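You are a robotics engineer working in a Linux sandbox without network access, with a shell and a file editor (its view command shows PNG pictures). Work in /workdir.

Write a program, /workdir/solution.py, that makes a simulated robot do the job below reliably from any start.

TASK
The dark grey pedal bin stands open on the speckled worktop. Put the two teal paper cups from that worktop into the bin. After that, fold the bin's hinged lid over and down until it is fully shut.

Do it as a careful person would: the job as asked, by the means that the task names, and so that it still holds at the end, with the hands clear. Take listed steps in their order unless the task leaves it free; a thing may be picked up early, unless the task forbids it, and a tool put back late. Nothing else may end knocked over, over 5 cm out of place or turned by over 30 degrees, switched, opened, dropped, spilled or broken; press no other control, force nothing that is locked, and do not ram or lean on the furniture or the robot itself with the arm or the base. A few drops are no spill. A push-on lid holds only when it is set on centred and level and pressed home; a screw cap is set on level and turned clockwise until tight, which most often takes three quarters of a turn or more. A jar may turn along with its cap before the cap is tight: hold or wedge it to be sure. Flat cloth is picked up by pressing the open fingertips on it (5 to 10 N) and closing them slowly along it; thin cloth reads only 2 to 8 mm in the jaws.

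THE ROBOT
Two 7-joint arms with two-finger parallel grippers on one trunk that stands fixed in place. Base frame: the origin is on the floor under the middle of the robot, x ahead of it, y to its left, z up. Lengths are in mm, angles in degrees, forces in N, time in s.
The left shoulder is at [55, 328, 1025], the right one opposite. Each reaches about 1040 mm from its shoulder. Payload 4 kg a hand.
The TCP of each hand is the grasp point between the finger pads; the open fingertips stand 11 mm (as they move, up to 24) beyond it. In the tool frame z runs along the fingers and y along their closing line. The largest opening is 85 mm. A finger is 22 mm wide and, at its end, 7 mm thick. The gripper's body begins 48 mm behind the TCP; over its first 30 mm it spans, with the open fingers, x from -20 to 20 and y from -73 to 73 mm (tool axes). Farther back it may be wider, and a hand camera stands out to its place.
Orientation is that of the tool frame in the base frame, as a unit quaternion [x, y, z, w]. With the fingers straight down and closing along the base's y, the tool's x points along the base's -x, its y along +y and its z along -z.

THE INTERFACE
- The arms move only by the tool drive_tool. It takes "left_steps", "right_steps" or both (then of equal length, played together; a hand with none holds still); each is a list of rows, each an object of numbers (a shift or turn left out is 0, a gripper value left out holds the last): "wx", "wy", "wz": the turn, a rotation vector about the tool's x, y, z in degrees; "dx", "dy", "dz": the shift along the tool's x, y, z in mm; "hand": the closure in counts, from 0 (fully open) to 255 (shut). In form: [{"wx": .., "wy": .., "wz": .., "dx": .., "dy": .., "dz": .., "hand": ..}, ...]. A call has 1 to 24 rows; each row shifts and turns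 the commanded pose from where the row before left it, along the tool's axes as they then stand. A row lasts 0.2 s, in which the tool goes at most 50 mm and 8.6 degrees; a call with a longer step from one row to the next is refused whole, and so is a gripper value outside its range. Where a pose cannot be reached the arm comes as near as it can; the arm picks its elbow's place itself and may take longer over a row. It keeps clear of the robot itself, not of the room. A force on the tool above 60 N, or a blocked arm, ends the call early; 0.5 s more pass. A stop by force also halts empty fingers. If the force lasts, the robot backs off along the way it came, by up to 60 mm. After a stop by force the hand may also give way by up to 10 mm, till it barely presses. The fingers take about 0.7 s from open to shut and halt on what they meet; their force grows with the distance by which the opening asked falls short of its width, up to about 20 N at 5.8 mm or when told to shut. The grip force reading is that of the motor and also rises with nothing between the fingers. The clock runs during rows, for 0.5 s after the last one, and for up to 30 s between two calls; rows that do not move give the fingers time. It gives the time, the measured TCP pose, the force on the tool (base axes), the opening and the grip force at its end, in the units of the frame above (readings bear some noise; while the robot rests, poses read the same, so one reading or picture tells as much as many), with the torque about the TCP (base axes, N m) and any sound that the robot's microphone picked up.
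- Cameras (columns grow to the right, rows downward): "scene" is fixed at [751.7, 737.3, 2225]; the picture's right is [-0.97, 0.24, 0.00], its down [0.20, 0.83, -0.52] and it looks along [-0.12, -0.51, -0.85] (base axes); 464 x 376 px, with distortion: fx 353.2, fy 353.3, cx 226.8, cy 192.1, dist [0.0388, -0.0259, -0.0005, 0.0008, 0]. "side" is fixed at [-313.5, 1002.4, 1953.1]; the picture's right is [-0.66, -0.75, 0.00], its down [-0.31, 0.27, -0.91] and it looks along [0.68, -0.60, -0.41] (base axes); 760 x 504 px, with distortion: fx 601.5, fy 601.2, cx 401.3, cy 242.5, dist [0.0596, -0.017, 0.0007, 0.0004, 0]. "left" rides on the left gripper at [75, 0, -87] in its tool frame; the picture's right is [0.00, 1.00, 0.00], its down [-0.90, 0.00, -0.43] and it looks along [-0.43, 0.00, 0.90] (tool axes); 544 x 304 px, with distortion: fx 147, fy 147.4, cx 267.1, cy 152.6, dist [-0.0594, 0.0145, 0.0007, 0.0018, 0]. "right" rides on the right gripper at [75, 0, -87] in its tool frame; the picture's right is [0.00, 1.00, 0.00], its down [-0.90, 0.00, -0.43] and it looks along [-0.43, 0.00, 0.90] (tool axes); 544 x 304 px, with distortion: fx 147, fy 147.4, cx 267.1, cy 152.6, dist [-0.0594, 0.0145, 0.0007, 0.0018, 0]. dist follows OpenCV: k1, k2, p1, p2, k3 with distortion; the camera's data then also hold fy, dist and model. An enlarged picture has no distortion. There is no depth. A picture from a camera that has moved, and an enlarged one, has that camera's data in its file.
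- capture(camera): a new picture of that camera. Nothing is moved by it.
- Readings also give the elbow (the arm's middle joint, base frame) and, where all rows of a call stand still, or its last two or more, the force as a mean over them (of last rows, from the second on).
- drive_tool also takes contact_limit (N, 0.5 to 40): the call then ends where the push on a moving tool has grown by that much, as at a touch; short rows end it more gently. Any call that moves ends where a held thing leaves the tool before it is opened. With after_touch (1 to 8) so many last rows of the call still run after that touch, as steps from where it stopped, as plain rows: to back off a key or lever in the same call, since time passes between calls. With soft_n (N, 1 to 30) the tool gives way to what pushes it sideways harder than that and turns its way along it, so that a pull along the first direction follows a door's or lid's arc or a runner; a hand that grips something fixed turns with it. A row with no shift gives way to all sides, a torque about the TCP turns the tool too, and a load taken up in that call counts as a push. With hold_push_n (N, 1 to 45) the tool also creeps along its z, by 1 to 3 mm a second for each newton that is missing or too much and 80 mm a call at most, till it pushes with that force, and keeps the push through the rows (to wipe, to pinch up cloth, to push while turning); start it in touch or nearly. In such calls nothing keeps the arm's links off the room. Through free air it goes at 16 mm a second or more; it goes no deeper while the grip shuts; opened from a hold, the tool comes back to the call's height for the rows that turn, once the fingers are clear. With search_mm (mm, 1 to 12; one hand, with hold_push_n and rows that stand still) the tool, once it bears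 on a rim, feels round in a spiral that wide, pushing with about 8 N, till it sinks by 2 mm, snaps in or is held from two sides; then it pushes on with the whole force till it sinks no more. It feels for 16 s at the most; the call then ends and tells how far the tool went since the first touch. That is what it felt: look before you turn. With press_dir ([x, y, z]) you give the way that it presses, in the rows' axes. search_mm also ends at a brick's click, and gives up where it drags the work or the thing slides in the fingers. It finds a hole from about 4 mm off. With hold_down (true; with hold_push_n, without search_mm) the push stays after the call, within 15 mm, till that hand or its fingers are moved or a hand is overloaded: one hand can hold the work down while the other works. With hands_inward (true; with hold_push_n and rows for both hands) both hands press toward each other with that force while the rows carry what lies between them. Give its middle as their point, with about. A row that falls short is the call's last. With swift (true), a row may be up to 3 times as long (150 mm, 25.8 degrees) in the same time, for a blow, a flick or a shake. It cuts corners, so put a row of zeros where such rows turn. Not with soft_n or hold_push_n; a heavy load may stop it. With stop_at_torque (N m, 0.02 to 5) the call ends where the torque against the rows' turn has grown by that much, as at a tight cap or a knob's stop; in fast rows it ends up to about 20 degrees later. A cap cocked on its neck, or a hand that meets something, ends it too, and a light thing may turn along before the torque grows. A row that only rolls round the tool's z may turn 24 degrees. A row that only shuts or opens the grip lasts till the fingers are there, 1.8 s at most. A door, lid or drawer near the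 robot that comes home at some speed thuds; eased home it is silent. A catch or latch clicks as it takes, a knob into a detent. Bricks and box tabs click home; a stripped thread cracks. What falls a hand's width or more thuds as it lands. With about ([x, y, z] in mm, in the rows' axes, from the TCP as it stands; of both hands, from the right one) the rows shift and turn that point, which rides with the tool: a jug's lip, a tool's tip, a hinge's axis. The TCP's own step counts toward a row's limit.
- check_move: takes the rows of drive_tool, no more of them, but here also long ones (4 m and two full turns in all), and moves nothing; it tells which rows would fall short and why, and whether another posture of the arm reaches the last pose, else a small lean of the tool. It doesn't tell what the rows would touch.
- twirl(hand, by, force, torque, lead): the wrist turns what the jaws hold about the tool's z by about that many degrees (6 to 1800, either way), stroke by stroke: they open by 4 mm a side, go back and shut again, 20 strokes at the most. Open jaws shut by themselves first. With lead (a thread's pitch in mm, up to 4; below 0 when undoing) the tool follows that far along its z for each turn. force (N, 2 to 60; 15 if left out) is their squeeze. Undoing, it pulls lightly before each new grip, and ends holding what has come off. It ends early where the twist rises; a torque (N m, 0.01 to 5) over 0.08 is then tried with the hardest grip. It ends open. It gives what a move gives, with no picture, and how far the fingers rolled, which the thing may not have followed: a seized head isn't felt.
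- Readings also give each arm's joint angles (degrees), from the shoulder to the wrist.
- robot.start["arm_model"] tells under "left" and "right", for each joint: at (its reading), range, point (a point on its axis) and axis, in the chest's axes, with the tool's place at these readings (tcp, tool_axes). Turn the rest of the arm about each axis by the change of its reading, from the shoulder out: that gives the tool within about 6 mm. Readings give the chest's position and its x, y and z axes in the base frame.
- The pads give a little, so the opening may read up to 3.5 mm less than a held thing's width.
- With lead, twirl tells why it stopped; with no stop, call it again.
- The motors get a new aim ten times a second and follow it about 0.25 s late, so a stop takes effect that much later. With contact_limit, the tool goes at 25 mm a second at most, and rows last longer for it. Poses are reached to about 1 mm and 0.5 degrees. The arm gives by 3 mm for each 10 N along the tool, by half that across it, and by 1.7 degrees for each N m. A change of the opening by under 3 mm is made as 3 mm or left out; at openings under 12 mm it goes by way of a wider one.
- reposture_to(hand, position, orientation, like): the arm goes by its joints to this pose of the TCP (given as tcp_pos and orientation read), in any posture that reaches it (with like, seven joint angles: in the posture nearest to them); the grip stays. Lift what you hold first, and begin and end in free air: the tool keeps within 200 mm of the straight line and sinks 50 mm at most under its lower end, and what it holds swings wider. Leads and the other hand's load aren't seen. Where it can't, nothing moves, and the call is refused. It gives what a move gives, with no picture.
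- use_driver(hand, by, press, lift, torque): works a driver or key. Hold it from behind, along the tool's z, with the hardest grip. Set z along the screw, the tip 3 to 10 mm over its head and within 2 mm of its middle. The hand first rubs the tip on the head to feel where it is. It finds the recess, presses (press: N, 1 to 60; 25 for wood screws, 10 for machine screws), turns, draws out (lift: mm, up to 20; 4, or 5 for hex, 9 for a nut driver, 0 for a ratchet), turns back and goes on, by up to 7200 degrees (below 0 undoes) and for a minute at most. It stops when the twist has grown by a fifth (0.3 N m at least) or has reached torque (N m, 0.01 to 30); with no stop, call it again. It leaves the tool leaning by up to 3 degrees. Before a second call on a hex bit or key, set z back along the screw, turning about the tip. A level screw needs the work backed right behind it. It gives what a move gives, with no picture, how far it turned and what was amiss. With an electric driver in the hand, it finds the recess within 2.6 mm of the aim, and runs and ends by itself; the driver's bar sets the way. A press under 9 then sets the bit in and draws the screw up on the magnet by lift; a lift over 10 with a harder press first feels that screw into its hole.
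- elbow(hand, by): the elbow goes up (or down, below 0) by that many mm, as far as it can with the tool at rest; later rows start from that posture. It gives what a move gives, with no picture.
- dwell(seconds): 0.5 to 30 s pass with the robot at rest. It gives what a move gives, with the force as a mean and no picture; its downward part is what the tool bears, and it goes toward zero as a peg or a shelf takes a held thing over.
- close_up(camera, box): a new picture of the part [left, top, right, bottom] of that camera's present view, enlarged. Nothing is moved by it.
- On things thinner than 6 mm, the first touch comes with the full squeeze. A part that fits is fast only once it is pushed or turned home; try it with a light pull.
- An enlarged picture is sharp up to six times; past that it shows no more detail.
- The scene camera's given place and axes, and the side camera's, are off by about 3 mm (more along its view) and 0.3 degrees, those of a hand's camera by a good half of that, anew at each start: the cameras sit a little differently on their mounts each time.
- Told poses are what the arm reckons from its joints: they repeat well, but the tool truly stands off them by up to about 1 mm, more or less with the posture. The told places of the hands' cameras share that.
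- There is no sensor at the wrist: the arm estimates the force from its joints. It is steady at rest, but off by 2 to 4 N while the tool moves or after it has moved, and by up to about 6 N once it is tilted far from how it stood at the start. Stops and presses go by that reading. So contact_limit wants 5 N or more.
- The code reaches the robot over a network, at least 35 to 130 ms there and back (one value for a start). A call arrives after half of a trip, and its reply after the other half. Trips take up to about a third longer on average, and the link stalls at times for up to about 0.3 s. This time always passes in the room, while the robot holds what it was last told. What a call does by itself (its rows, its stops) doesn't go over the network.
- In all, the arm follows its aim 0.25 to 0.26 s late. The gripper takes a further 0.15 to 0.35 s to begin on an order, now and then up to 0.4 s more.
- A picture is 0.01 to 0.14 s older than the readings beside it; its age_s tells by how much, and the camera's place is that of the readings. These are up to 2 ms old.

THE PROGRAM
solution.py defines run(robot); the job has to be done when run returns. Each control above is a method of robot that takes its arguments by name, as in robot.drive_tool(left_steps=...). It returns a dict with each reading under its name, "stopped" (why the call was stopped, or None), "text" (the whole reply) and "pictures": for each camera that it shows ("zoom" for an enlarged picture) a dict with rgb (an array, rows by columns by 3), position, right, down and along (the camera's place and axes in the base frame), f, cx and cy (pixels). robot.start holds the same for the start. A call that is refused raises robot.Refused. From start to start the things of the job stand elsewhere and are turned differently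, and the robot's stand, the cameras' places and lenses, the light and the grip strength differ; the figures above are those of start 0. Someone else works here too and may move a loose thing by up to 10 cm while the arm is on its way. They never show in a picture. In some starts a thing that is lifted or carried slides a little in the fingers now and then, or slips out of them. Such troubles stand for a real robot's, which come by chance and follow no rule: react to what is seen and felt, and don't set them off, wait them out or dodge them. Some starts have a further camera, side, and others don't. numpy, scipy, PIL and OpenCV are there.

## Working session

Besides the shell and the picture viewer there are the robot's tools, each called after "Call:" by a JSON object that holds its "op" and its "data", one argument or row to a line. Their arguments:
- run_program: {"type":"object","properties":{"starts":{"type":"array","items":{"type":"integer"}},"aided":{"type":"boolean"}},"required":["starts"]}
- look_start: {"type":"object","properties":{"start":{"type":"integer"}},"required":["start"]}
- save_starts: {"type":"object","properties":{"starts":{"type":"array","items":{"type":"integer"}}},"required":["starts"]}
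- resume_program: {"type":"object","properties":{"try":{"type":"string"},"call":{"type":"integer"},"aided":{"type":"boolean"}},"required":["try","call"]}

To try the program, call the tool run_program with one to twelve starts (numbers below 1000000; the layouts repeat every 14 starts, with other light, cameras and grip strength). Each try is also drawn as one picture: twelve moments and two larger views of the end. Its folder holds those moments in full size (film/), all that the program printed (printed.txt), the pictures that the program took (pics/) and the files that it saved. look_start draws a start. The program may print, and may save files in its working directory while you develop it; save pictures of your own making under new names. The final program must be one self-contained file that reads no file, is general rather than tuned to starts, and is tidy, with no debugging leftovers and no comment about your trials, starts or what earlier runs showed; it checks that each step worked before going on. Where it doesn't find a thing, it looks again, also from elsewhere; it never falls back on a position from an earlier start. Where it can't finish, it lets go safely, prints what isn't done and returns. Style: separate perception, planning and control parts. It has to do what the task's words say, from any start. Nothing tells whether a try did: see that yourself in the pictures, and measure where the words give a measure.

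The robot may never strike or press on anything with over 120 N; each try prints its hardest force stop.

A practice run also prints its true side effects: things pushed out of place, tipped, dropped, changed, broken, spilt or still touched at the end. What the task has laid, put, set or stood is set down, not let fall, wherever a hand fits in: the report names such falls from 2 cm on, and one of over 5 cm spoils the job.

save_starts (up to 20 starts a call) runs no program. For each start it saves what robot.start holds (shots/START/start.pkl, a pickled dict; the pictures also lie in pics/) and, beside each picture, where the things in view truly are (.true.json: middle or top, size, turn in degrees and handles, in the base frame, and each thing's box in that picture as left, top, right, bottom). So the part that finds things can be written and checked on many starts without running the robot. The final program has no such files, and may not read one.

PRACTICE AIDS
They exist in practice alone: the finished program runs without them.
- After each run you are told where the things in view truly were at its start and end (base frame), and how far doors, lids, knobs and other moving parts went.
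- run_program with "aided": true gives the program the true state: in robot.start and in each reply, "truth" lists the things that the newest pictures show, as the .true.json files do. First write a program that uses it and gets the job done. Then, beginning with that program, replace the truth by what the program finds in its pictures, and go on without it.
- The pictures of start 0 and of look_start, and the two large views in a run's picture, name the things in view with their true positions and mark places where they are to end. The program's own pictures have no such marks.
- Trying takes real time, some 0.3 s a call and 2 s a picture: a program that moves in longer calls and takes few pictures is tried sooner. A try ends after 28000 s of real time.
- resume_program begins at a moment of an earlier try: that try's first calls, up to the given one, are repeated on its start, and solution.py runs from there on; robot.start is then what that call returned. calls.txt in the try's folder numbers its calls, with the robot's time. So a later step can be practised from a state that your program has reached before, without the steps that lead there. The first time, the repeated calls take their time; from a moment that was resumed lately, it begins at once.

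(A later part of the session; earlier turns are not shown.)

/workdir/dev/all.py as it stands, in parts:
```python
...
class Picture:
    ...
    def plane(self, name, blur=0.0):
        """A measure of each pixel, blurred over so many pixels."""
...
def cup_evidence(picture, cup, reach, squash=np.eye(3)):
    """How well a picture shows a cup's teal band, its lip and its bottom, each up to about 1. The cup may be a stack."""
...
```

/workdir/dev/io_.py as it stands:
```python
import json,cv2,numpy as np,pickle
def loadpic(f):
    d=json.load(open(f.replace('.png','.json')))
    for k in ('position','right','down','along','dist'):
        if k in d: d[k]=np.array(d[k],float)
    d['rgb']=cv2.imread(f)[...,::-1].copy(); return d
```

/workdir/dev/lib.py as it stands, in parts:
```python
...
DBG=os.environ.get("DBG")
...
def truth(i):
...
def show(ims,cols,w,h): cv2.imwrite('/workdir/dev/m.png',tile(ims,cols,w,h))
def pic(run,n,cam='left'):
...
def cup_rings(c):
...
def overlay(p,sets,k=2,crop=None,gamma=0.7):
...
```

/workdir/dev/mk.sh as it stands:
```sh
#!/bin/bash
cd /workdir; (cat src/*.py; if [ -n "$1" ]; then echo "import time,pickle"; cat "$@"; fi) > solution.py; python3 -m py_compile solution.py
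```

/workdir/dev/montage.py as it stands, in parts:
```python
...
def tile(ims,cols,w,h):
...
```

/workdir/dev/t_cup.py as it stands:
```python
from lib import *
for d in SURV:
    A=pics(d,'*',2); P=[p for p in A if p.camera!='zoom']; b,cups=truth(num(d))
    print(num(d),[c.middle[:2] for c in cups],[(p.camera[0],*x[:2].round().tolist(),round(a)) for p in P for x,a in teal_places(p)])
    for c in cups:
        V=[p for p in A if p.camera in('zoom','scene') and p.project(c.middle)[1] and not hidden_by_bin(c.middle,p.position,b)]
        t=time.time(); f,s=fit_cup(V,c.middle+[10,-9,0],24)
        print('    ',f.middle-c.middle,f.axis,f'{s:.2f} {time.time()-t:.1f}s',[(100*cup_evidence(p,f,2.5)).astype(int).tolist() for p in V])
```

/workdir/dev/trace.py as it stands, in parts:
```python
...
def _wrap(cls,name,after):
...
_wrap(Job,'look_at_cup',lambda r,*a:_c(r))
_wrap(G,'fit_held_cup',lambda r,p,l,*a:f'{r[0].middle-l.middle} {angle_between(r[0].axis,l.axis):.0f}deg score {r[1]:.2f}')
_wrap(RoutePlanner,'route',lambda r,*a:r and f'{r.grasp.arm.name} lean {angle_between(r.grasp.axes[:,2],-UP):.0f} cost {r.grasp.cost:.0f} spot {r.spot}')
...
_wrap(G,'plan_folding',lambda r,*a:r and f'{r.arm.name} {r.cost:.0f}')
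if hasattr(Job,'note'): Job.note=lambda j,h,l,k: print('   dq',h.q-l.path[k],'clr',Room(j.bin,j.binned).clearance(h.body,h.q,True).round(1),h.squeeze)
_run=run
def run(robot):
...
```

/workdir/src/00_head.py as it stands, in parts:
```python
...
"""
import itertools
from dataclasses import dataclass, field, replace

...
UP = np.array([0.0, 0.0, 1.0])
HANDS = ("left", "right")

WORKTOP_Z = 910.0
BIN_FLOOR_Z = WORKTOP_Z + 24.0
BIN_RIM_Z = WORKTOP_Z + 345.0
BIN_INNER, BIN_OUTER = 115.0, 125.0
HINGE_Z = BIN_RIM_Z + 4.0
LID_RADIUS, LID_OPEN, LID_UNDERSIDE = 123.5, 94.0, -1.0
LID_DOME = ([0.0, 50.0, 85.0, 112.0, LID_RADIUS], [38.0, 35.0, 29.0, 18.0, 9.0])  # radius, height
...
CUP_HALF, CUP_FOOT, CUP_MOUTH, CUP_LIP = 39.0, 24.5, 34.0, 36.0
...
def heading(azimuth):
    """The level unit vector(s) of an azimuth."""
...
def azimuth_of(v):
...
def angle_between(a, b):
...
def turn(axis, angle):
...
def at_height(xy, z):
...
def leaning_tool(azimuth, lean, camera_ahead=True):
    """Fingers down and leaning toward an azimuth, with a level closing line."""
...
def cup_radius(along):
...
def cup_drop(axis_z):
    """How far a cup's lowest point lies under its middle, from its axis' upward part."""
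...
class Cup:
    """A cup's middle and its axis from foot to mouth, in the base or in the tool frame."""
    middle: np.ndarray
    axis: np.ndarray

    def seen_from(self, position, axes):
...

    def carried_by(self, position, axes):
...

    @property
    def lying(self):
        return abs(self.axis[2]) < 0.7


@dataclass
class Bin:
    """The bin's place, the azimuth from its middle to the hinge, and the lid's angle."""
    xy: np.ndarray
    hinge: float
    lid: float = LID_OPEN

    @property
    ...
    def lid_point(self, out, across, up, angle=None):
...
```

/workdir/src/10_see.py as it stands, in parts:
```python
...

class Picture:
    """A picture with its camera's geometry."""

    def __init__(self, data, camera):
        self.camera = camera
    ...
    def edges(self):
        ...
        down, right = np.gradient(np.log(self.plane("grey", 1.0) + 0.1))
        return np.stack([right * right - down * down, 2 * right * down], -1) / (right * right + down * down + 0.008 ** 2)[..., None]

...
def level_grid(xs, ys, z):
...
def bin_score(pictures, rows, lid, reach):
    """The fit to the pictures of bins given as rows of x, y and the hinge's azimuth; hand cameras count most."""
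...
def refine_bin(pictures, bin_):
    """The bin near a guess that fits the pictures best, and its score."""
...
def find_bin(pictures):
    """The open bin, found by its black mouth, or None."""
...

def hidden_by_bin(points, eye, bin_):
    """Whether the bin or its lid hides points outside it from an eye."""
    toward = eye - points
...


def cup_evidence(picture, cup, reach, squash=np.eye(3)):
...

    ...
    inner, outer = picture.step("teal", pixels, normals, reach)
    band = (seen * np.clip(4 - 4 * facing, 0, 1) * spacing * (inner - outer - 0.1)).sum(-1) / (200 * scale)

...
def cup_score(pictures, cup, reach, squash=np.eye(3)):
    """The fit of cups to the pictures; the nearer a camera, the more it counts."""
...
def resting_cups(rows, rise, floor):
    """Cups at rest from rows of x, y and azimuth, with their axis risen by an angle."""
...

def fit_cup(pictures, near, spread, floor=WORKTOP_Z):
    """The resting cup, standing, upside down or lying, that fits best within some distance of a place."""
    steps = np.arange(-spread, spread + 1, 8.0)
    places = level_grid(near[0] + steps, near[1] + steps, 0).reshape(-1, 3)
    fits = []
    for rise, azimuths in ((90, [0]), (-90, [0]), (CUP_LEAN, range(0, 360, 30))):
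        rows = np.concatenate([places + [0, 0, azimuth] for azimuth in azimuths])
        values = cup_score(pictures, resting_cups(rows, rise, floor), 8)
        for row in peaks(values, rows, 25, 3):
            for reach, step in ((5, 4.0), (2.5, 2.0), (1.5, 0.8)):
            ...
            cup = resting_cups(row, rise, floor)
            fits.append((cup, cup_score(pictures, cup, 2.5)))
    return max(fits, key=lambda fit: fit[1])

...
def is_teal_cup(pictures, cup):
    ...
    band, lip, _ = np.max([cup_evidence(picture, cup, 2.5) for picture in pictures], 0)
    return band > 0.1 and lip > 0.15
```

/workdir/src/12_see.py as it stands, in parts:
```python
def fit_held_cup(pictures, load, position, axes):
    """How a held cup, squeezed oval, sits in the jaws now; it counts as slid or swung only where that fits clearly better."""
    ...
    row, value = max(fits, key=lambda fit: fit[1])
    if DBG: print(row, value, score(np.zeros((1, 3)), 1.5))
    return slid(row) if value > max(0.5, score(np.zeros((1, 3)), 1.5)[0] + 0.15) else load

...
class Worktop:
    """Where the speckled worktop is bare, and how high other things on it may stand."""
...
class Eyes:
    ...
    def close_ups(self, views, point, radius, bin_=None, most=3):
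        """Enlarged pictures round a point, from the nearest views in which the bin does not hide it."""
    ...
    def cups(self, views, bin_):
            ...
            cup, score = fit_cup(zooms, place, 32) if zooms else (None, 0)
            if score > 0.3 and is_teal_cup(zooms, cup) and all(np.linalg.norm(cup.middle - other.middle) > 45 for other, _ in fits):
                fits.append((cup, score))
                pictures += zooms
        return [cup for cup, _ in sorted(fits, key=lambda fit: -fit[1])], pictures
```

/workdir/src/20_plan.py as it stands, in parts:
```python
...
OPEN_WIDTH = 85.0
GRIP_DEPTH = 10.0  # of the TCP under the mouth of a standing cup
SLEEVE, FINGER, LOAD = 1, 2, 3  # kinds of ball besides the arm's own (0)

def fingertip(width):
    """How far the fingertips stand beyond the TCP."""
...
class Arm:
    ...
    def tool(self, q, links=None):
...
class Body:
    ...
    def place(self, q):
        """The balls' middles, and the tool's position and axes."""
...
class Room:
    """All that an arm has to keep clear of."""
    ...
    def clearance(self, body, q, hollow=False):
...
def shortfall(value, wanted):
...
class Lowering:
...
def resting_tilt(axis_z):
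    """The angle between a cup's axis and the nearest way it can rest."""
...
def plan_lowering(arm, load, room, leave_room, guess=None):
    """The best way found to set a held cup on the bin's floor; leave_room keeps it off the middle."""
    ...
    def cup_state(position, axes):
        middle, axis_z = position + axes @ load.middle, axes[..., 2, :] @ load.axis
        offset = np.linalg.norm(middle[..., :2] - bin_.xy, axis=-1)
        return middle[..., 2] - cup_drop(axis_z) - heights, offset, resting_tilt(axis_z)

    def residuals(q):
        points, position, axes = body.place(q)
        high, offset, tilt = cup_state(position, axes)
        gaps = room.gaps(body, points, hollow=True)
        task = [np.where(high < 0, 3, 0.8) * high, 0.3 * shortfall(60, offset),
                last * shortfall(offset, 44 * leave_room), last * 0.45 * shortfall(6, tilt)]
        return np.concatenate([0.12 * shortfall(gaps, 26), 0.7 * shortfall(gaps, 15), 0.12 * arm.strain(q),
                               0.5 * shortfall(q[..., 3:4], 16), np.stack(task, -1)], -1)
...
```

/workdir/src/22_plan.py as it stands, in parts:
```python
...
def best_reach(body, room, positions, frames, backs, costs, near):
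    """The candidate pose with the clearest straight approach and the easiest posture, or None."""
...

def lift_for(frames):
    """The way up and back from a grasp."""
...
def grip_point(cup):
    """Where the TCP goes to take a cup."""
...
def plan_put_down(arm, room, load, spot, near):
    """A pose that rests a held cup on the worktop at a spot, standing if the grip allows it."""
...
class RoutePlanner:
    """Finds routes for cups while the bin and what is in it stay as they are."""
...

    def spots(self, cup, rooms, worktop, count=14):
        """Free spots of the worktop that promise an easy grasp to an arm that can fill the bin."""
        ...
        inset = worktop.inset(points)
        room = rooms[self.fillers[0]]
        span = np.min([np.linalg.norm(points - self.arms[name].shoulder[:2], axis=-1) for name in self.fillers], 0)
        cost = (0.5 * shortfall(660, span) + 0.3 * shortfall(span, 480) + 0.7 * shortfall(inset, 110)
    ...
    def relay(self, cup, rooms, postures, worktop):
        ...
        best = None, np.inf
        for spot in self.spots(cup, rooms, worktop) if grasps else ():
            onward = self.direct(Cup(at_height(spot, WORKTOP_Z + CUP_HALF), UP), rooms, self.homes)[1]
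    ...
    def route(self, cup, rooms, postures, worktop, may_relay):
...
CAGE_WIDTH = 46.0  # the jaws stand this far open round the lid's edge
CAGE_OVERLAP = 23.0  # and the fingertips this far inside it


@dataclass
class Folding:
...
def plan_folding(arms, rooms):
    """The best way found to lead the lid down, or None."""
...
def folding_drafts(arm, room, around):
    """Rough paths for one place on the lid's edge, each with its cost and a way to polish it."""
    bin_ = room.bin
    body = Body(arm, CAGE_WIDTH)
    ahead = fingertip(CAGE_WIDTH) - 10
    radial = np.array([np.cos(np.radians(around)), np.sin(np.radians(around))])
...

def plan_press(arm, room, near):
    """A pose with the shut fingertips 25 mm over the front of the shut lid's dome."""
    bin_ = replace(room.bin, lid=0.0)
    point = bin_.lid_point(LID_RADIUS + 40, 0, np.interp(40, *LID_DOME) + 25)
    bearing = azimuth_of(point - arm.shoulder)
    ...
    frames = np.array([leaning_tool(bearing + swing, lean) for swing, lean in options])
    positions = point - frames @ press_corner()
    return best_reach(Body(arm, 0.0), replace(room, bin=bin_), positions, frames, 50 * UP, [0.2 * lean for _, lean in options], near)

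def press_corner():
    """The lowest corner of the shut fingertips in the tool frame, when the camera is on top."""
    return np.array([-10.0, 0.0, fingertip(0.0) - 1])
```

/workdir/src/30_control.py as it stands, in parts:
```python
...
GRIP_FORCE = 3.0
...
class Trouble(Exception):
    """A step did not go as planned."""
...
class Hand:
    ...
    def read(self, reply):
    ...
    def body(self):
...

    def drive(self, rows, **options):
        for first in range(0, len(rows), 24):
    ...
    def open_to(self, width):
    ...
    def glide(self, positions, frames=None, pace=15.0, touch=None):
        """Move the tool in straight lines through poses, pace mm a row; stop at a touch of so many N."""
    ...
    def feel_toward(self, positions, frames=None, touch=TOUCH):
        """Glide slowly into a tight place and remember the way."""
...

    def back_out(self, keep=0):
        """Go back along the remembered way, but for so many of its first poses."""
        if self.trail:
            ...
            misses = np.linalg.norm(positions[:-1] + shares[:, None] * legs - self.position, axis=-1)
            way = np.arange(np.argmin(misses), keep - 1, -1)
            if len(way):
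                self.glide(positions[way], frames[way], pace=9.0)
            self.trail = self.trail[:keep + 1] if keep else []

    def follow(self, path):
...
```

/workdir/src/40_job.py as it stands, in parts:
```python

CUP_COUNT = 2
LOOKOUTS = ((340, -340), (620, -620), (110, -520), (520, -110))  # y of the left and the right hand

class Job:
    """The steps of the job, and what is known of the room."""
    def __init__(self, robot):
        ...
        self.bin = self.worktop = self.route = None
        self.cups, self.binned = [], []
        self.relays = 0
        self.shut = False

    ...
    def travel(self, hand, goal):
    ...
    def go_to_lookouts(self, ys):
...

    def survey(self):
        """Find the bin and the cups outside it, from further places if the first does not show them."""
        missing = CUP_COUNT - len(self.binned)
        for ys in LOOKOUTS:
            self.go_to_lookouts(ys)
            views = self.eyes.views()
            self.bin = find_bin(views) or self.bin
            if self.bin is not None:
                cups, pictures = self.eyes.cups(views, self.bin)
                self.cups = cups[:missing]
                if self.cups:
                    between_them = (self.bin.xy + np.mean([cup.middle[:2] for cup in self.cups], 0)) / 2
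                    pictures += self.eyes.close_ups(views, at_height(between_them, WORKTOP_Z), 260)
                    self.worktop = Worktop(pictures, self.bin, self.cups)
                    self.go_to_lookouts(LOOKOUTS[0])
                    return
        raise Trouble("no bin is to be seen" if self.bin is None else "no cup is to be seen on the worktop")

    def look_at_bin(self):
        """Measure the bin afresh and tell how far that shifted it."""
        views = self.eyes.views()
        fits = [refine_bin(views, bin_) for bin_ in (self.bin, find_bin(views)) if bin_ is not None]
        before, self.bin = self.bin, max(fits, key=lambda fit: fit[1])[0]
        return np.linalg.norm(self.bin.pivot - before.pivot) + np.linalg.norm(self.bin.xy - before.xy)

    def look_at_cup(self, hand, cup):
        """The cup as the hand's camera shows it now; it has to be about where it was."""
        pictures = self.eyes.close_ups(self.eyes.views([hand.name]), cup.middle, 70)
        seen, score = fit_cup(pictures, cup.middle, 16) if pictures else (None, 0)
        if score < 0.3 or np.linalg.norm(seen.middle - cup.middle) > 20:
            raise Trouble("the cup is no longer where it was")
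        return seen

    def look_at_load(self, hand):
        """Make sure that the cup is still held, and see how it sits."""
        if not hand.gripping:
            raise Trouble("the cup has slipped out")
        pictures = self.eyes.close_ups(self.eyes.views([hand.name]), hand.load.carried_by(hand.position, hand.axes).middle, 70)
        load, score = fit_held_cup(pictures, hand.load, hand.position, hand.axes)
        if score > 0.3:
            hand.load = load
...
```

```bash
cd /workdir && python3 - <<'E'
def sub(p,*pairs):
    s=open(p).read()
    for a,b in zip(pairs[::2],pairs[1::2]):
        assert s.count(a)==1,(p,a,s.count(a))
        s=s.replace(a,b)
    open(p,'w').write(s)
sub('src/10_see.py','0.008 ** 2','0.012 ** 2',
'''def fit_cup(pictures, near, spread, floor=WORKTOP_Z):
    """The resting cup, standing, upside down or lying, that fits best within some distance of a place."""
    steps = np.arange(-spread, spread + 1, 8.0)
    places = level_grid(near[0] + steps, near[1] + steps, 0).reshape(-1, 3)
''','''def fit_cup(pictures, near, spread, floor=WORKTOP_Z, others=()):
    """The resting cup, standing, upside down or lying, that fits best round a place and apart from others; and its score."""
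    def apart(points):
        return np.all([np.linalg.norm(points[..., :2] - other.middle[:2], axis=-1) > 48 for other in others], 0)

    steps = np.arange(-spread, spread + 1, 8.0)
    places = level_grid(near[0] + steps, near[1] + steps, 0).reshape(-1, 3)
''',
'''        values = cup_score(pictures, resting_cups(rows, rise, floor), 8)
''','''        values = cup_score(pictures, resting_cups(rows, rise, floor), 8) * apart(rows)
''',
'''            fits.append((cup, cup_score(pictures, cup, 2.5)))
''','''            fits.append((cup, cup_score(pictures, cup, 2.5) * apart(row)))
''',
'''def hidden_by_bin(''','''def fit_lid(pictures, bin_):
    """The bin with its lid at the angle that fits the pictures best."""
    angles = np.linspace(0, LID_OPEN, 95)
    scores = bin_score(pictures, np.tile([*bin_.xy, bin_.hinge], (len(angles), 1)), angles, 4)
    return replace(bin_, lid=angles[np.argmax(scores)])


def hidden_by_bin(''',
'''    return band > 0.1 and lip > 0.15''','''    return band > 0.08 and lip > 0.35''')
sub('src/12_see.py','''    if DBG: print(row, value, score(np.zeros((1, 3)), 1.5))
''','',
'if score > 0.3 and is_teal_cup','if score > CUP_SEEN and is_teal_cup',
'''key=lambda fit: -fit[1])], pictures
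''','''key=lambda fit: -fit[1])], pictures

    def cups_in_bin(self, camera, bin_):
        """The cups on the bin's floor, as a camera above it shows them."""
        zooms = self.close_ups(self.views([camera]), at_height(bin_.xy, BIN_FLOOR_Z + CUP_HALF), 130)
        cups = []
        while zooms and len(cups) < CUP_COUNT:
            cup, score = fit_cup(zooms, bin_.xy, 88, BIN_FLOOR_Z, cups)
            if score < CUP_SEEN:
                break
            cups.append(cup)
        return cups


''')
sub('src/10_see.py','''

class Picture:''','''
CUP_SEEN = 0.5  # the score from which a fitted cup counts as seen


class Picture:''')
sub('src/00_head.py','''HANDS = ("left", "right")
''','''HANDS = ("left", "right")
CUP_COUNT = 2
''','''HINGE_Z = ''','''PEDAL_BAR = (58.0, BIN_INNER)  # on the bin's floor, from the middle away from the hinge
HINGE_Z = ''')
sub('src/20_plan.py','''        offset = np.linalg.norm(middle[..., :2] - bin_.xy, axis=-1)
        return middle[..., 2] - cup_drop(axis_z) - heights, offset, resting_tilt(axis_z)
''','''        return middle[..., 2] - cup_drop(axis_z) - heights, middle[..., :2] - bin_.xy, resting_tilt(axis_z)
''','''        high, offset, tilt = cup_state(position, axes)
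        gaps''','''        high, place, tilt = cup_state(position, axes)
        offset = np.linalg.norm(place, axis=-1)
        from_bar = np.linalg.norm(place - np.clip(place @ front, *PEDAL_BAR)[..., None] * front, axis=-1)
        gaps''','''last * shortfall(offset, 44 * leave_room), last * 0.45 * shortfall(6, tilt)]''',
'''last * shortfall(offset, 44 * leave_room),
                last * 0.5 * shortfall(from_bar, 40), last * 0.45 * shortfall(6, tilt)]''',
'''    bin_ = room.bin
    heights =''','''    bin_ = room.bin
    front = -heading(bin_.hinge)[:2]
    heights =''')
sub('src/22_plan.py','''def lift_for(frames):''','''def plan_peek(body, room, near):
    """A pose from which the hand's camera looks down into the bin."""
    bearing = azimuth_of(room.bin.mouth - body.arm.shoulder)
    options = np.array(list(itertools.product((-30, 0, 30), (30, 40, 50), (150, 190))), float)
    frames = np.array([leaning_tool(bearing + swing, lean) for swing, lean, _ in options])
    positions = room.bin.mouth + options[:, 2:] * UP - frames @ HAND_CAMERA
    return best_reach(body, replace(room, clutter=None), positions, frames, 0 * UP, 0.3 * np.abs(options[:, 1] - 40), near)


def lift_for(frames):''','''def press_corner():
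    """The lowest corner of the shut fingertips in the tool frame, when the camera is on top."""
    return np.array([-10.0, 0.0, fingertip(0.0) - 1])


''','','press_corner()','PRESS_CORNER','''def plan_press(arm, room, near):
    """A pose with the shut fingertips 25 mm over the front of the shut lid's dome."""''','''def plan_press(arm, room, near):
    """A pose with the shut fingertips a little over the front of the shut lid's dome."""''',
'''np.interp(40, *LID_DOME) + 25)''','''np.interp(40, *LID_DOME) + PRESS_GAP)''',
'''inside it
''','''inside it
PRESS_CORNER = np.array([-10.0, 0.0, 23.5])  # the shut fingertips' lower corner, in the tool frame
PRESS_GAP = 25.0
''')
sub('src/20_plan.py','''SLEEVE, FINGER''','''HAND_CAMERA = np.array([75.0, 0.0, -87.0])  # in the tool frame
SLEEVE, FINGER''')
sub('src/30_control.py','''    @property
    def gripping(self):
        return self.squeeze > 0.8 and self.width > 25

    def grip(self, diameter):
        """Shut on a soft thing, little by little, till it is held gently."""
        for width in np.arange(diameter - 8, diameter - 30, -3.5):
            self.open_to(width)
            if self.squeeze > GRIP_FORCE:
                return
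        raise Trouble("the jaws shut on nothing")
''','''    def grip(self, first_width):
        """Shut on a soft thing, little by little, till it is held gently; tell whether it is."""
        for width in np.arange(first_width, max(first_width - 22, 25), -3.5):
            self.open_to(width)
            if self.squeeze > GRIP_FORCE:
                return True
        return False

    def still_holds(self):
        """Whether the load is still there, with the grip made good if it has slackened."""
        return self.squeeze > 0.6 * GRIP_FORCE or self.grip(self.width - 3.5)
''')
s=open('src/40_job.py').read()
a=s.index('    def survey(self):')
s=s[:a].replace('CUP_COUNT = 2\n','MOST_TROUBLES = 10\n').replace('''        self.cups, self.binned = [], []
        self.relays = 0
''','''        self.cups = []  # on the worktop
        self.binned = []  # let go in the bin or seen there
        self.counted = 0  # how many of those the last look into the bin showed
        self.relays = 0  # how often a cup was set down on the worktop since the last one went in
        self.attempts = 0  # to put in the cup that is held now
''')+'''    def survey(self):
        """Find the bin and the cups outside it, from further places if the first does not show them."""
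        for ys in LOOKOUTS:
            self.go_to_lookouts(ys)
            views = self.eyes.views()
            self.bin = find_bin(views) or self.bin
            if self.bin is not None:
                cups, pictures = self.eyes.cups(views, self.bin)
                self.cups = cups[:CUP_COUNT - self.counted]
                if self.cups:
                    between_them = (self.bin.xy + np.mean([cup.middle[:2] for cup in self.cups], 0)) / 2
                    pictures += self.eyes.close_ups(views, at_height(between_them, WORKTOP_Z), 260)
                    self.worktop = Worktop(pictures, self.bin, self.cups)
                    break
        self.go_to_lookouts(LOOKOUTS[0])
        if self.bin is None:
            raise Trouble("no open bin is to be seen")

    def look_at_bin(self):
        """Measure the bin and its lid afresh, and tell how far that shifted them."""
        views = self.eyes.views()
        fits = [refine_bin(views, fit_lid(views, bin_)) for bin_ in (self.bin, find_bin(views)) if bin_ is not None]
        before, self.bin = self.bin, max(fits, key=lambda fit: fit[1])[0]
        return max(np.linalg.norm(self.bin.lid_point(out, 0, 0) - before.lid_point(out, 0, 0)) for out in (0, 2 * LID_RADIUS))

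    def look_into_bin(self):
        """Count the cups in the bin and see where they are."""
        for hand in self.nearest_hands():
            peek = plan_peek(hand.body, self.room(hand), hand.q)
            if peek is not None:
                hand.open_to(OPEN_WIDTH)
                self.travel(hand, peek.hover)
                seen = self.eyes.cups_in_bin(hand.name, self.bin)
                self.counted = len(seen)
                if len(seen) >= len(self.binned):
                    self.binned = seen
                return

    def nearest_hands(self):
        return sorted(self.hands.values(), key=lambda hand: np.linalg.norm(hand.position[:2] - self.bin.xy))

    def look_at_cup(self, hand, cup):
        """The cup as the hand's camera shows it now; it has to be about as it was."""
        pictures = self.eyes.close_ups(self.eyes.views([hand.name]), cup.middle, 70)
        seen, score = fit_cup(pictures, cup.middle, 16) if pictures else (None, 0)
        if score < CUP_SEEN or np.linalg.norm(seen.middle - cup.middle) > 20 or angle_between(seen.axis, cup.axis) > 30:
            raise Trouble("the cup is no longer as it was")
        return seen

    def look_at_load(self, hand):
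        """Make sure that the cup is still held, and see how it sits."""
        if not hand.still_holds():
            raise Trouble("the cup has slipped out")
        pictures = self.eyes.close_ups(self.eyes.views([hand.name]), hand.held_cup.middle, 70)
        hand.load = fit_held_cup(pictures, hand.load, hand.position, hand.axes)

    # ---- the cups ----

    def planner(self):
        return RoutePlanner(self.arms, self.homes, Room(self.bin, self.binned), not self.binned)

    def fetch(self):
        """Pick up the cup with the easiest route."""
        planner = self.planner()
        postures = {name: hand.q for name, hand in self.hands.items()}
        for cup in sorted(self.cups, key=lambda cup: np.linalg.norm(cup.middle[:2] - self.arms[planner.fillers[0]].shoulder[:2])):
            others = [other for other in self.cups if other is not cup]
            rooms = {name: self.room(hand, others) for name, hand in self.hands.items()}
            self.route = planner.route(cup, rooms, postures, self.worktop, self.relays < 2)
            if self.route:
                self.pick(self.hands[self.route.grasp.arm.name], cup, self.route.grasp)
                return
        raise Trouble("no cup can be reached")

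    def pick(self, hand, cup, grasp):
        hand.open_to(OPEN_WIDTH)
        self.travel(hand, grasp.hover)
        seen = cup
        for share in (0.4, 0.0):
            seen = self.look_at_cup(hand, seen)
            twist = turn(UP, azimuth_of(seen.axis) - azimuth_of(cup.axis) if cup.lying else 0)
            hand.feel_toward(grip_point(seen) + share * grasp.back, twist @ grasp.axes)
        if not hand.grip(2 * cup_radius((grip_point(seen) - seen.middle) @ seen.axis) - 8):
            raise Trouble("the jaws shut on nothing")
        hand.load, self.attempts = seen.seen_from(hand.position, hand.axes), 0
        self.cups = [other for other in self.cups if other is not cup]
        hand.back_out()

    def deliver(self, hand):
        """Put the held cup into the bin, or else on the worktop to take it anew."""
        self.look_at_load(hand)
        self.attempts += 1
        if self.route.lowering is not None and self.attempts <= 2:
            self.put_in_bin(hand)
        else:
            self.put_on_worktop(hand)

    def put_on_worktop(self, hand):
        room = self.room(hand)
        spots = self.planner().spots(hand.held_cup, room, self.worktop, 60)
        for spot in itertools.chain([] if self.route.spot is None else [self.route.spot], spots):
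            put = plan_put_down(hand.arm, room, hand.load, spot, hand.q)
            if put is not None:
                break
        else:
            raise Trouble("the cup cannot be set down")
        self.travel(hand, put.hover)
        self.look_at_load(hand)
        cup = hand.load.carried_by(put.position, put.axes)
        hand.set_down(put.position + UP * (WORKTOP_Z + 1 + cup_drop(cup.axis[2]) - cup.middle[2]), put.axes)
        self.cups.append(hand.let_go())
        self.relays += 1
        hand.back_out()

    def lowering_for(self, hand, guess):
        """A way down into the bin for the cup as it is held now."""
        room = replace(self.room(hand, self.binned), clutter=None)
        for start in (guess, None):
            lowering = plan_lowering(hand.arm, hand.load, room, not self.binned, start)
            if lowering.possible:
                return lowering
        raise Trouble("the cup cannot be lowered into the bin as it is held")

    def put_in_bin(self, hand):
        lowering = self.lowering_for(hand, self.route.lowering.path)
        self.travel(hand, lowering.path[0])
        shift = self.look_at_bin()
        self.look_at_load(hand)
        lowering = self.lowering_for(hand, lowering.path)
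        self.travel(hand, lowering.path[0])
        if shift > 15 and self.look_at_bin() > 6:
            raise Trouble("the bin is not where it was")
        hand.set_down(*hand.arm.tool(lowering.path[1:]))
        self.binned.append(hand.let_go())
        self.relays = 0
        hand.back_out()
        self.look_into_bin()

    # ---- the lid ----

    def shut_lid(self):
        self.go_to_lookouts(LOOKOUTS[0])
        self.look_at_bin()
        if self.bin.lid > LID_AJAR:
            self.fold_lid()
        self.press_lid()
        self.go_to_lookouts(LOOKOUTS[0])
        self.look_at_bin()
        if self.bin.lid > LID_SHUT:
            raise Trouble("the lid is not fully down")
        self.shut = True

    def fold_lid(self):
        """Slip the open jaws over the lid's edge and lead it down."""
        for _ in range(3):
            folding = plan_folding(self.arms, {name: self.room(hand) for name, hand in self.hands.items()})
            if folding is None:
                raise Trouble("no hand can reach the lid")
            hand = self.hands[folding.arm.name]
            hand.open_to(CAGE_WIDTH)
            self.travel(hand, folding.path[0])
            if self.look_at_bin() < 9:
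                break
        else:
            raise Trouble("the lid is not where it was")
        positions, frames = hand.arm.tool(folding.path)
        for part in np.array_split(np.arange(1, len(positions)), 6):
            hand.feel_toward(positions[part], frames[part], 20)
            self.eyes.views([hand.name, "scene"])
        hand.trail = []
        self.look_at_bin()
        if self.bin.lid > LID_AJAR:
            raise Trouble("the lid has not come down")

    def press_lid(self):
        """Press the lid home lightly with shut fingers, and feel that it is down."""
        for hand in self.nearest_hands():
            press = plan_press(hand.arm, self.room(hand), hand.q)
            if press is not None:
                hand.open_to(0.0)
                self.travel(hand, press.hover)
                with contextlib.suppress(Stopped):
                    hand.feel_toward(press.position - (PRESS_GAP + 10) * UP, press.axes, 8)
                height = hand.position[2] - press.position[2] + PRESS_GAP
                print("press", height)
                hand.back_out()
                if height > 8:
                    raise Trouble("the lid does not go down")
                return

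    # ---- the whole ----

    def step(self):
        """Do the next thing that is to be done."""
        for hand in self.hands.values():
            if hand.load is not None:
                return self.deliver(hand)
        if self.counted < CUP_COUNT:
            self.survey()
            if self.cups:
                return self.fetch()
            self.look_into_bin()
            if len(self.binned) < CUP_COUNT:
                raise Trouble("a cup is nowhere to be seen")
        return self.shut_lid()

    def recover(self):
        """After a trouble, get back into free air and find out where a lost cup may be."""
        lost = False
        for hand in self.hands.values():
            if hand.load is not None and not hand.still_holds():
                cup, lost = hand.let_go(), True
                if np.linalg.norm(cup.middle[:2] - self.bin.xy) < BIN_INNER and cup.middle[2] < BIN_RIM_Z:
                    self.binned.append(Cup(at_height(cup.middle, BIN_FLOOR_Z + CUP_HALF), UP))
            elif hand.load is None and hand.trail and self.cups:
                hand.open_to(OPEN_WIDTH)
            hand.back_out()
        if lost:
            self.look_into_bin()

    def give_up(self):
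        """Set down what is held, draw the hands back and tell what is not done."""
        for hand in self.hands.values():
            with contextlib.suppress(Trouble):
                hand.back_out()
                if hand.load is not None:
                    self.put_on_worktop(hand)
        with contextlib.suppress(Trouble):
            self.go_to_lookouts(LOOKOUTS[0])
        print(f"Not done: {len(self.binned)} of {CUP_COUNT} cups are in the bin, and its lid is not known to be shut.")


def run(robot):
    job = Job(robot)
    troubled, troubles = False, 0
    while not job.shut and troubles < MOST_TROUBLES and job.relays < 6:
        try:
            job.recover() if troubled else job.step()
            troubled = False
        except Trouble as trouble:
            print(f"Trouble: {trouble}.")
            troubled, troubles = True, troubles + 1
    if job.shut:
        print("Done: both cups are in the bin and its lid is shut.")
    else:
        job.give_up()
'''
s=s.replace('MOST_TROUBLES = 10\n','MOST_TROUBLES = 10\nLID_AJAR, LID_SHUT = 12.0, 3.0\n')
open('src/40_job.py','w').write(s)
sub('src/00_head.py','import itertools\n','import contextlib\nimport itertools\n')
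sub('src/22_plan.py','def spots(self, cup, rooms, worktop, count=14):','def spots(self, cup, room, worktop, count=14):','''        room = rooms[self.fillers[0]]
''','','self.spots(cup, rooms, worktop)','self.spots(cup, rooms[self.fillers[0]], worktop)')
sub('src/30_control.py','''    def drive(self''','''    @property
    def held_cup(self):
        return self.load.carried_by(self.position, self.axes)

    def drive(self''','''    def back_out(self, keep=0):
        """Go back along the remembered way, but for so many of its first poses."""''','''    def set_down(self, positions, frames):
        """Lower the load along poses; it may touch down a little before the last."""
        try:
            self.feel_toward(positions, frames)
        except Trouble:
            if np.linalg.norm(self.position - self.trail[-1][0]) > 12:
                raise

    def let_go(self):
        """Open the jaws, and tell where the cup was."""
        cup, self.load = self.held_cup, None
        self.open_to(OPEN_WIDTH)
        return cup

    def back_out(self):
        """Go back along the remembered way."""''','''            way = np.arange(np.argmin(misses), keep - 1, -1)
            if len(way):
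                self.glide(positions[way], frames[way], pace=9.0)
            self.trail = self.trail[:keep + 1] if keep else []
''','''            self.glide(positions[np.argmin(misses)::-1], frames[np.argmin(misses)::-1], pace=9.0)
            self.trail = []
''')
sub('dev/trace.py',"""_wrap(G,'fit_held_cup',lambda r,p,l,*a:f'{r[0].middle-l.middle} {angle_between(r[0].axis,l.axis):.0f}deg score {r[1]:.2f}')""",
"""_wrap(G,'fit_held_cup',lambda r,p,l,*a:None if r is l else f'{r.middle-l.middle} {angle_between(r.axis,l.axis):.0f}deg')
_wrap(Eyes,'cups_in_bin',lambda r,*a:str([c.middle[:2].round().tolist()+[round(float(c.axis[2]),1)] for c in r]))""",
"""if hasattr(Job,'note'): Job.note=lambda j,h,l,k: print('   dq',h.q-l.path[k],'clr',Room(j.bin,j.binned).clearance(h.body,h.q,True).round(1),h.squeeze)
""","")
E
cat > dev/sub.py <<'E'
def sub(p,*pairs):
    p='/workdir/'+p
    s=open(p).read()
    for a,b in zip(pairs[::2],pairs[1::2]):
        assert s.count(a)==1,(p,a,s.count(a))
        s=s.replace(a,b)
    open(p,'w').write(s)
E
dev/mk.sh dev/trace.py; cd dev; cat > t_s.py <<'E'
from lib import *
b,_=truth(9)
for n in (81,86):
    p=pic('013_start9',n); cups=[]
    for k in range(2):
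        t=time.time();c,s=fit_cup([p],b.xy,88,BIN_FLOOR_Z,cups); cups.append(c); print(c,s,time.time()-t)
V=[pic('013_start9',n) for n in (59,60,61,62)]
print(fit_lid(V,b))
V=[pic('013_start9',n) for n in (17,18,19,20)]
print(fit_lid(V,b))
E
python3 t_s.py
```

```text
Cup(middle=array([648.6, 119. , 973. ]), axis=array([-0.,  0.,  1.])) 0.9529326379393179 0.8036620616912842
Cup(middle=array([716. , 138. , 963.9]), axis=array([-1. , -0.1,  0.1])) 0.5560063761107096 0.6106112003326416
Cup(middle=array([649., 119., 973.]), axis=array([-0.,  0.,  1.])) 0.9438286187884214 0.7179458141326904
Cup(middle=array([701.4, 167.8, 973. ]), axis=array([-0.,  0.,  1.])) 0.2763434639909808 0.6824615001678467
Bin(xy=array([680., 130.]), hinge=79.40847225202863, lid=np.float64(94.0))
Bin(xy=array([680., 130.]), hinge=79.40847225202863, lid=np.float64(94.0))
```

```bash
cd /workdir/dev; cat > t_s.py <<'E'
from lib import *
b,_=truth(9); ims=[]
for n in (81,86):
    p=pic('013_start9',n); cups=[]
    for k in range(2):
        t=time.time();c,s=fit_cup([p],b.xy,88,BIN_FLOOR_Z,cups); cups.append(c); print(c,s,cup_evidence(p,c,2.5).round(2).tolist())
    ims+=[overlay(p,cup_rings(cups[0])+cup_rings(cups[1]),1),cv2.cvtColor((255*p.plane('teal')).astype(np.uint8),cv2.COLOR_GRAY2BGR)]
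show(ims,2,544,304)
E
python3 t_s.py
```

```text
Cup(middle=array([648.6, 119. , 973. ]), axis=array([-0.,  0.,  1.])) 0.9529326379393179 [0.0, 0.84, 0.71]
Cup(middle=array([716. , 138. , 963.9]), axis=array([-1. , -0.1,  0.1])) 0.5560063761107096 [-0.11, 0.73, 0.2]
Cup(middle=array([649., 119., 973.]), axis=array([-0.,  0.,  1.])) 0.9438286187884214 [0.0, 0.81, 0.74]
Cup(middle=array([701.4, 167.8, 973. ]), axis=array([-0.,  0.,  1.])) 0.2763434639909808 [0.0, 0.32, 0.06]
```

View /workdir/dev/m.png

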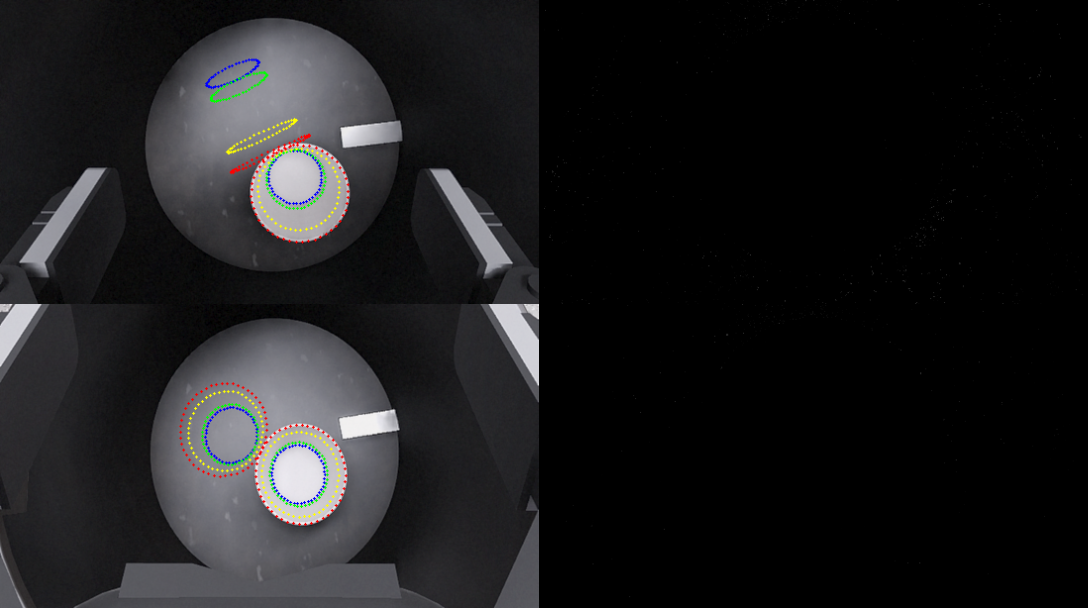

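```bash
cd /workdir/dev; python3 - <<'E'
from sub import sub
sub('src/10_see.py','(inner - outer - 0.1)','(inner - outer - 0.4 * np.exp(-inner / 0.12))')
E
python3 t_s.py; python3 t_cup.py | grep -v "^[0-9]" | cut -c1-100; ./mk.sh dev/trace.py
```

```text
Cup(middle=array([648.6, 119. , 973. ]), axis=array([-0.,  0.,  1.])) 0.9529326379393179 [0.0, 0.84, 0.71]
Cup(middle=array([716.4, 146.6, 973. ]), axis=array([-0.,  0.,  1.])) 0.38159832299391616 [0.0, 0.41, 0.13]
Cup(middle=array([649., 119., 973.]), axis=array([-0.,  0.,  1.])) 0.9438286187884214 [0.0, 0.81, 0.74]
Cup(middle=array([701.4, 167.8, 973. ]), axis=array([-0.,  0.,  1.])) 0.2763434639909808 [0.0, 0.32, 0.06]
     [ 1. -3.  0.] [0. 0. 1.] 0.82 1.0s [[6, 74, 47], [46, 67, 35], [-10, 4, 9]]
     [3.2 1.4 0. ] [-0.  0.  1.] 0.90 0.6s [[30, 68, 32], [0, 60, 26]]
     [1. 1. 0.] [-0.  0.  1.] 0.78 0.9s [[9, 77, 30], [40, 55, 34], [-36, 37, -10]]
     [0. 2. 0.] [-0. -0.  1.] 0.81 0.6s [[33, 70, 30], [-26, 42, 10]]
     [-2.6  1.   0. ] [-0.  0.  1.] 1.10 0.6s [[33, 72, 54], [27, 63, 37]]
     [-0.6  3.6  0. ] [0. 0. 1.] 1.16 0.6s [[42, 84, 32], [23, 70, 16]]
     [4.  1.6 0. ] [-0.  0.  1.] 1.04 0.9s [[25, 76, 43], [43, 72, 33], [27, 55, 26]]
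     [3.4 2.6 0. ] [ 0. -0.  1.] 0.98 0.6s [[32, 70, 31], [26, 62, 29]]
     [1.4 1.6 0. ] [-0. -0.  1.] 1.01 1.0s [[26, 71, 26], [31, 77, 32], [30, 72, 13]]
     [4.  0.4 0. ] [0. 0. 1.] 0.99 0.6s [[38, 79, 37], [18, 70, 38]]
     [-0.6 -0.4  0. ] [ 0. -0.  1.] 0.92 0.7s [[13, 74, 32], [36, 77, 18]]
     [-2.   0.4  0. ] [ 0. -0.  1.] 0.92 0.6s [[28, 74, 25], [2, 36, 15]]
     [1.  1.6 0. ] [ 0. -0.  1.] 0.88 0.9s [[12, 75, 25], [46, 71, 29], [6, 53, 22]]
     [1.4 1.4 0. ] [ 0. -0.  1.] 0.98 0.9s [[26, 81, 28], [45, 76, 24], [5, 50, 21]]
     [ 4. -2.  0.] [ 0. -0.  1.] 0.99 0.6s [[25, 68, 39], [41, 84, 28]]
     [ 2.4 -1.6  0. ] [0. 0. 1.] 0.89 0.6s [[12, 75, 37], [33, 60, 26]]
     [0.4 3.  0. ] [0. 0. 1.] 0.94 0.7s [[31, 55, 37], [32, 70, 31]]
     [1.  0.6 0. ] [-0. -0.  1.] 0.95 1.0s [[29, 69, 36], [31, 70, 19], [28, 56, 24]]
     [-2.4  0.   0. ] [-0.  0.  1.] 0.80 0.7s [[18, 59, 35], [12, 64, 29]]
     [-0.4 -1.4  0. ] [ 0. -0.  1.] 0.86 0.6s [[23, 66, 31], [13, 61, 20]]
     [ 2. -2.  0.] [-0.  0.  1.] 0.55 1.1s [[-1, 19, 31], [35, 73, 26], [1, 39, 18]]
     [ 3.4 -1.4  0. ] [0. 0. 1.] 0.88 1.1s [[27, 67, 35], [22, 76, 24], [-3, 39, 10]]
     [-2.4 -1.8  0. ] [-0.  0.  1.] 0.77 0.7s [[17, 67, 20], [4, 80, 40], [-5, 22, 1]]
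     [-1.6  0.6  0. ] [ 0. -0.  1.] 0.87 0.9s [[28, 68, 36], [24, 79, 19], [-15, 53, 1]]
     [ 1.4 -0.6  0. ] [-0.  0.  1.] 1.10 0.8s [[35, 79, 37], [25, 68, 36]]
     [ 0.6 -1.   0. ] [-0. -0.  1.] 1.08 0.8s [[37, 77, 37], [20, 72, 36]]
     [0.4 0.  0. ] [0. 0. 1.] 1.08 0.8s [[42, 74, 32], [17, 70, 31]]
     [0.6 1.  0. ] [ 0. -0.  1.] 1.15 0.7s [[48, 76, 32], [21, 67, 47]]
```

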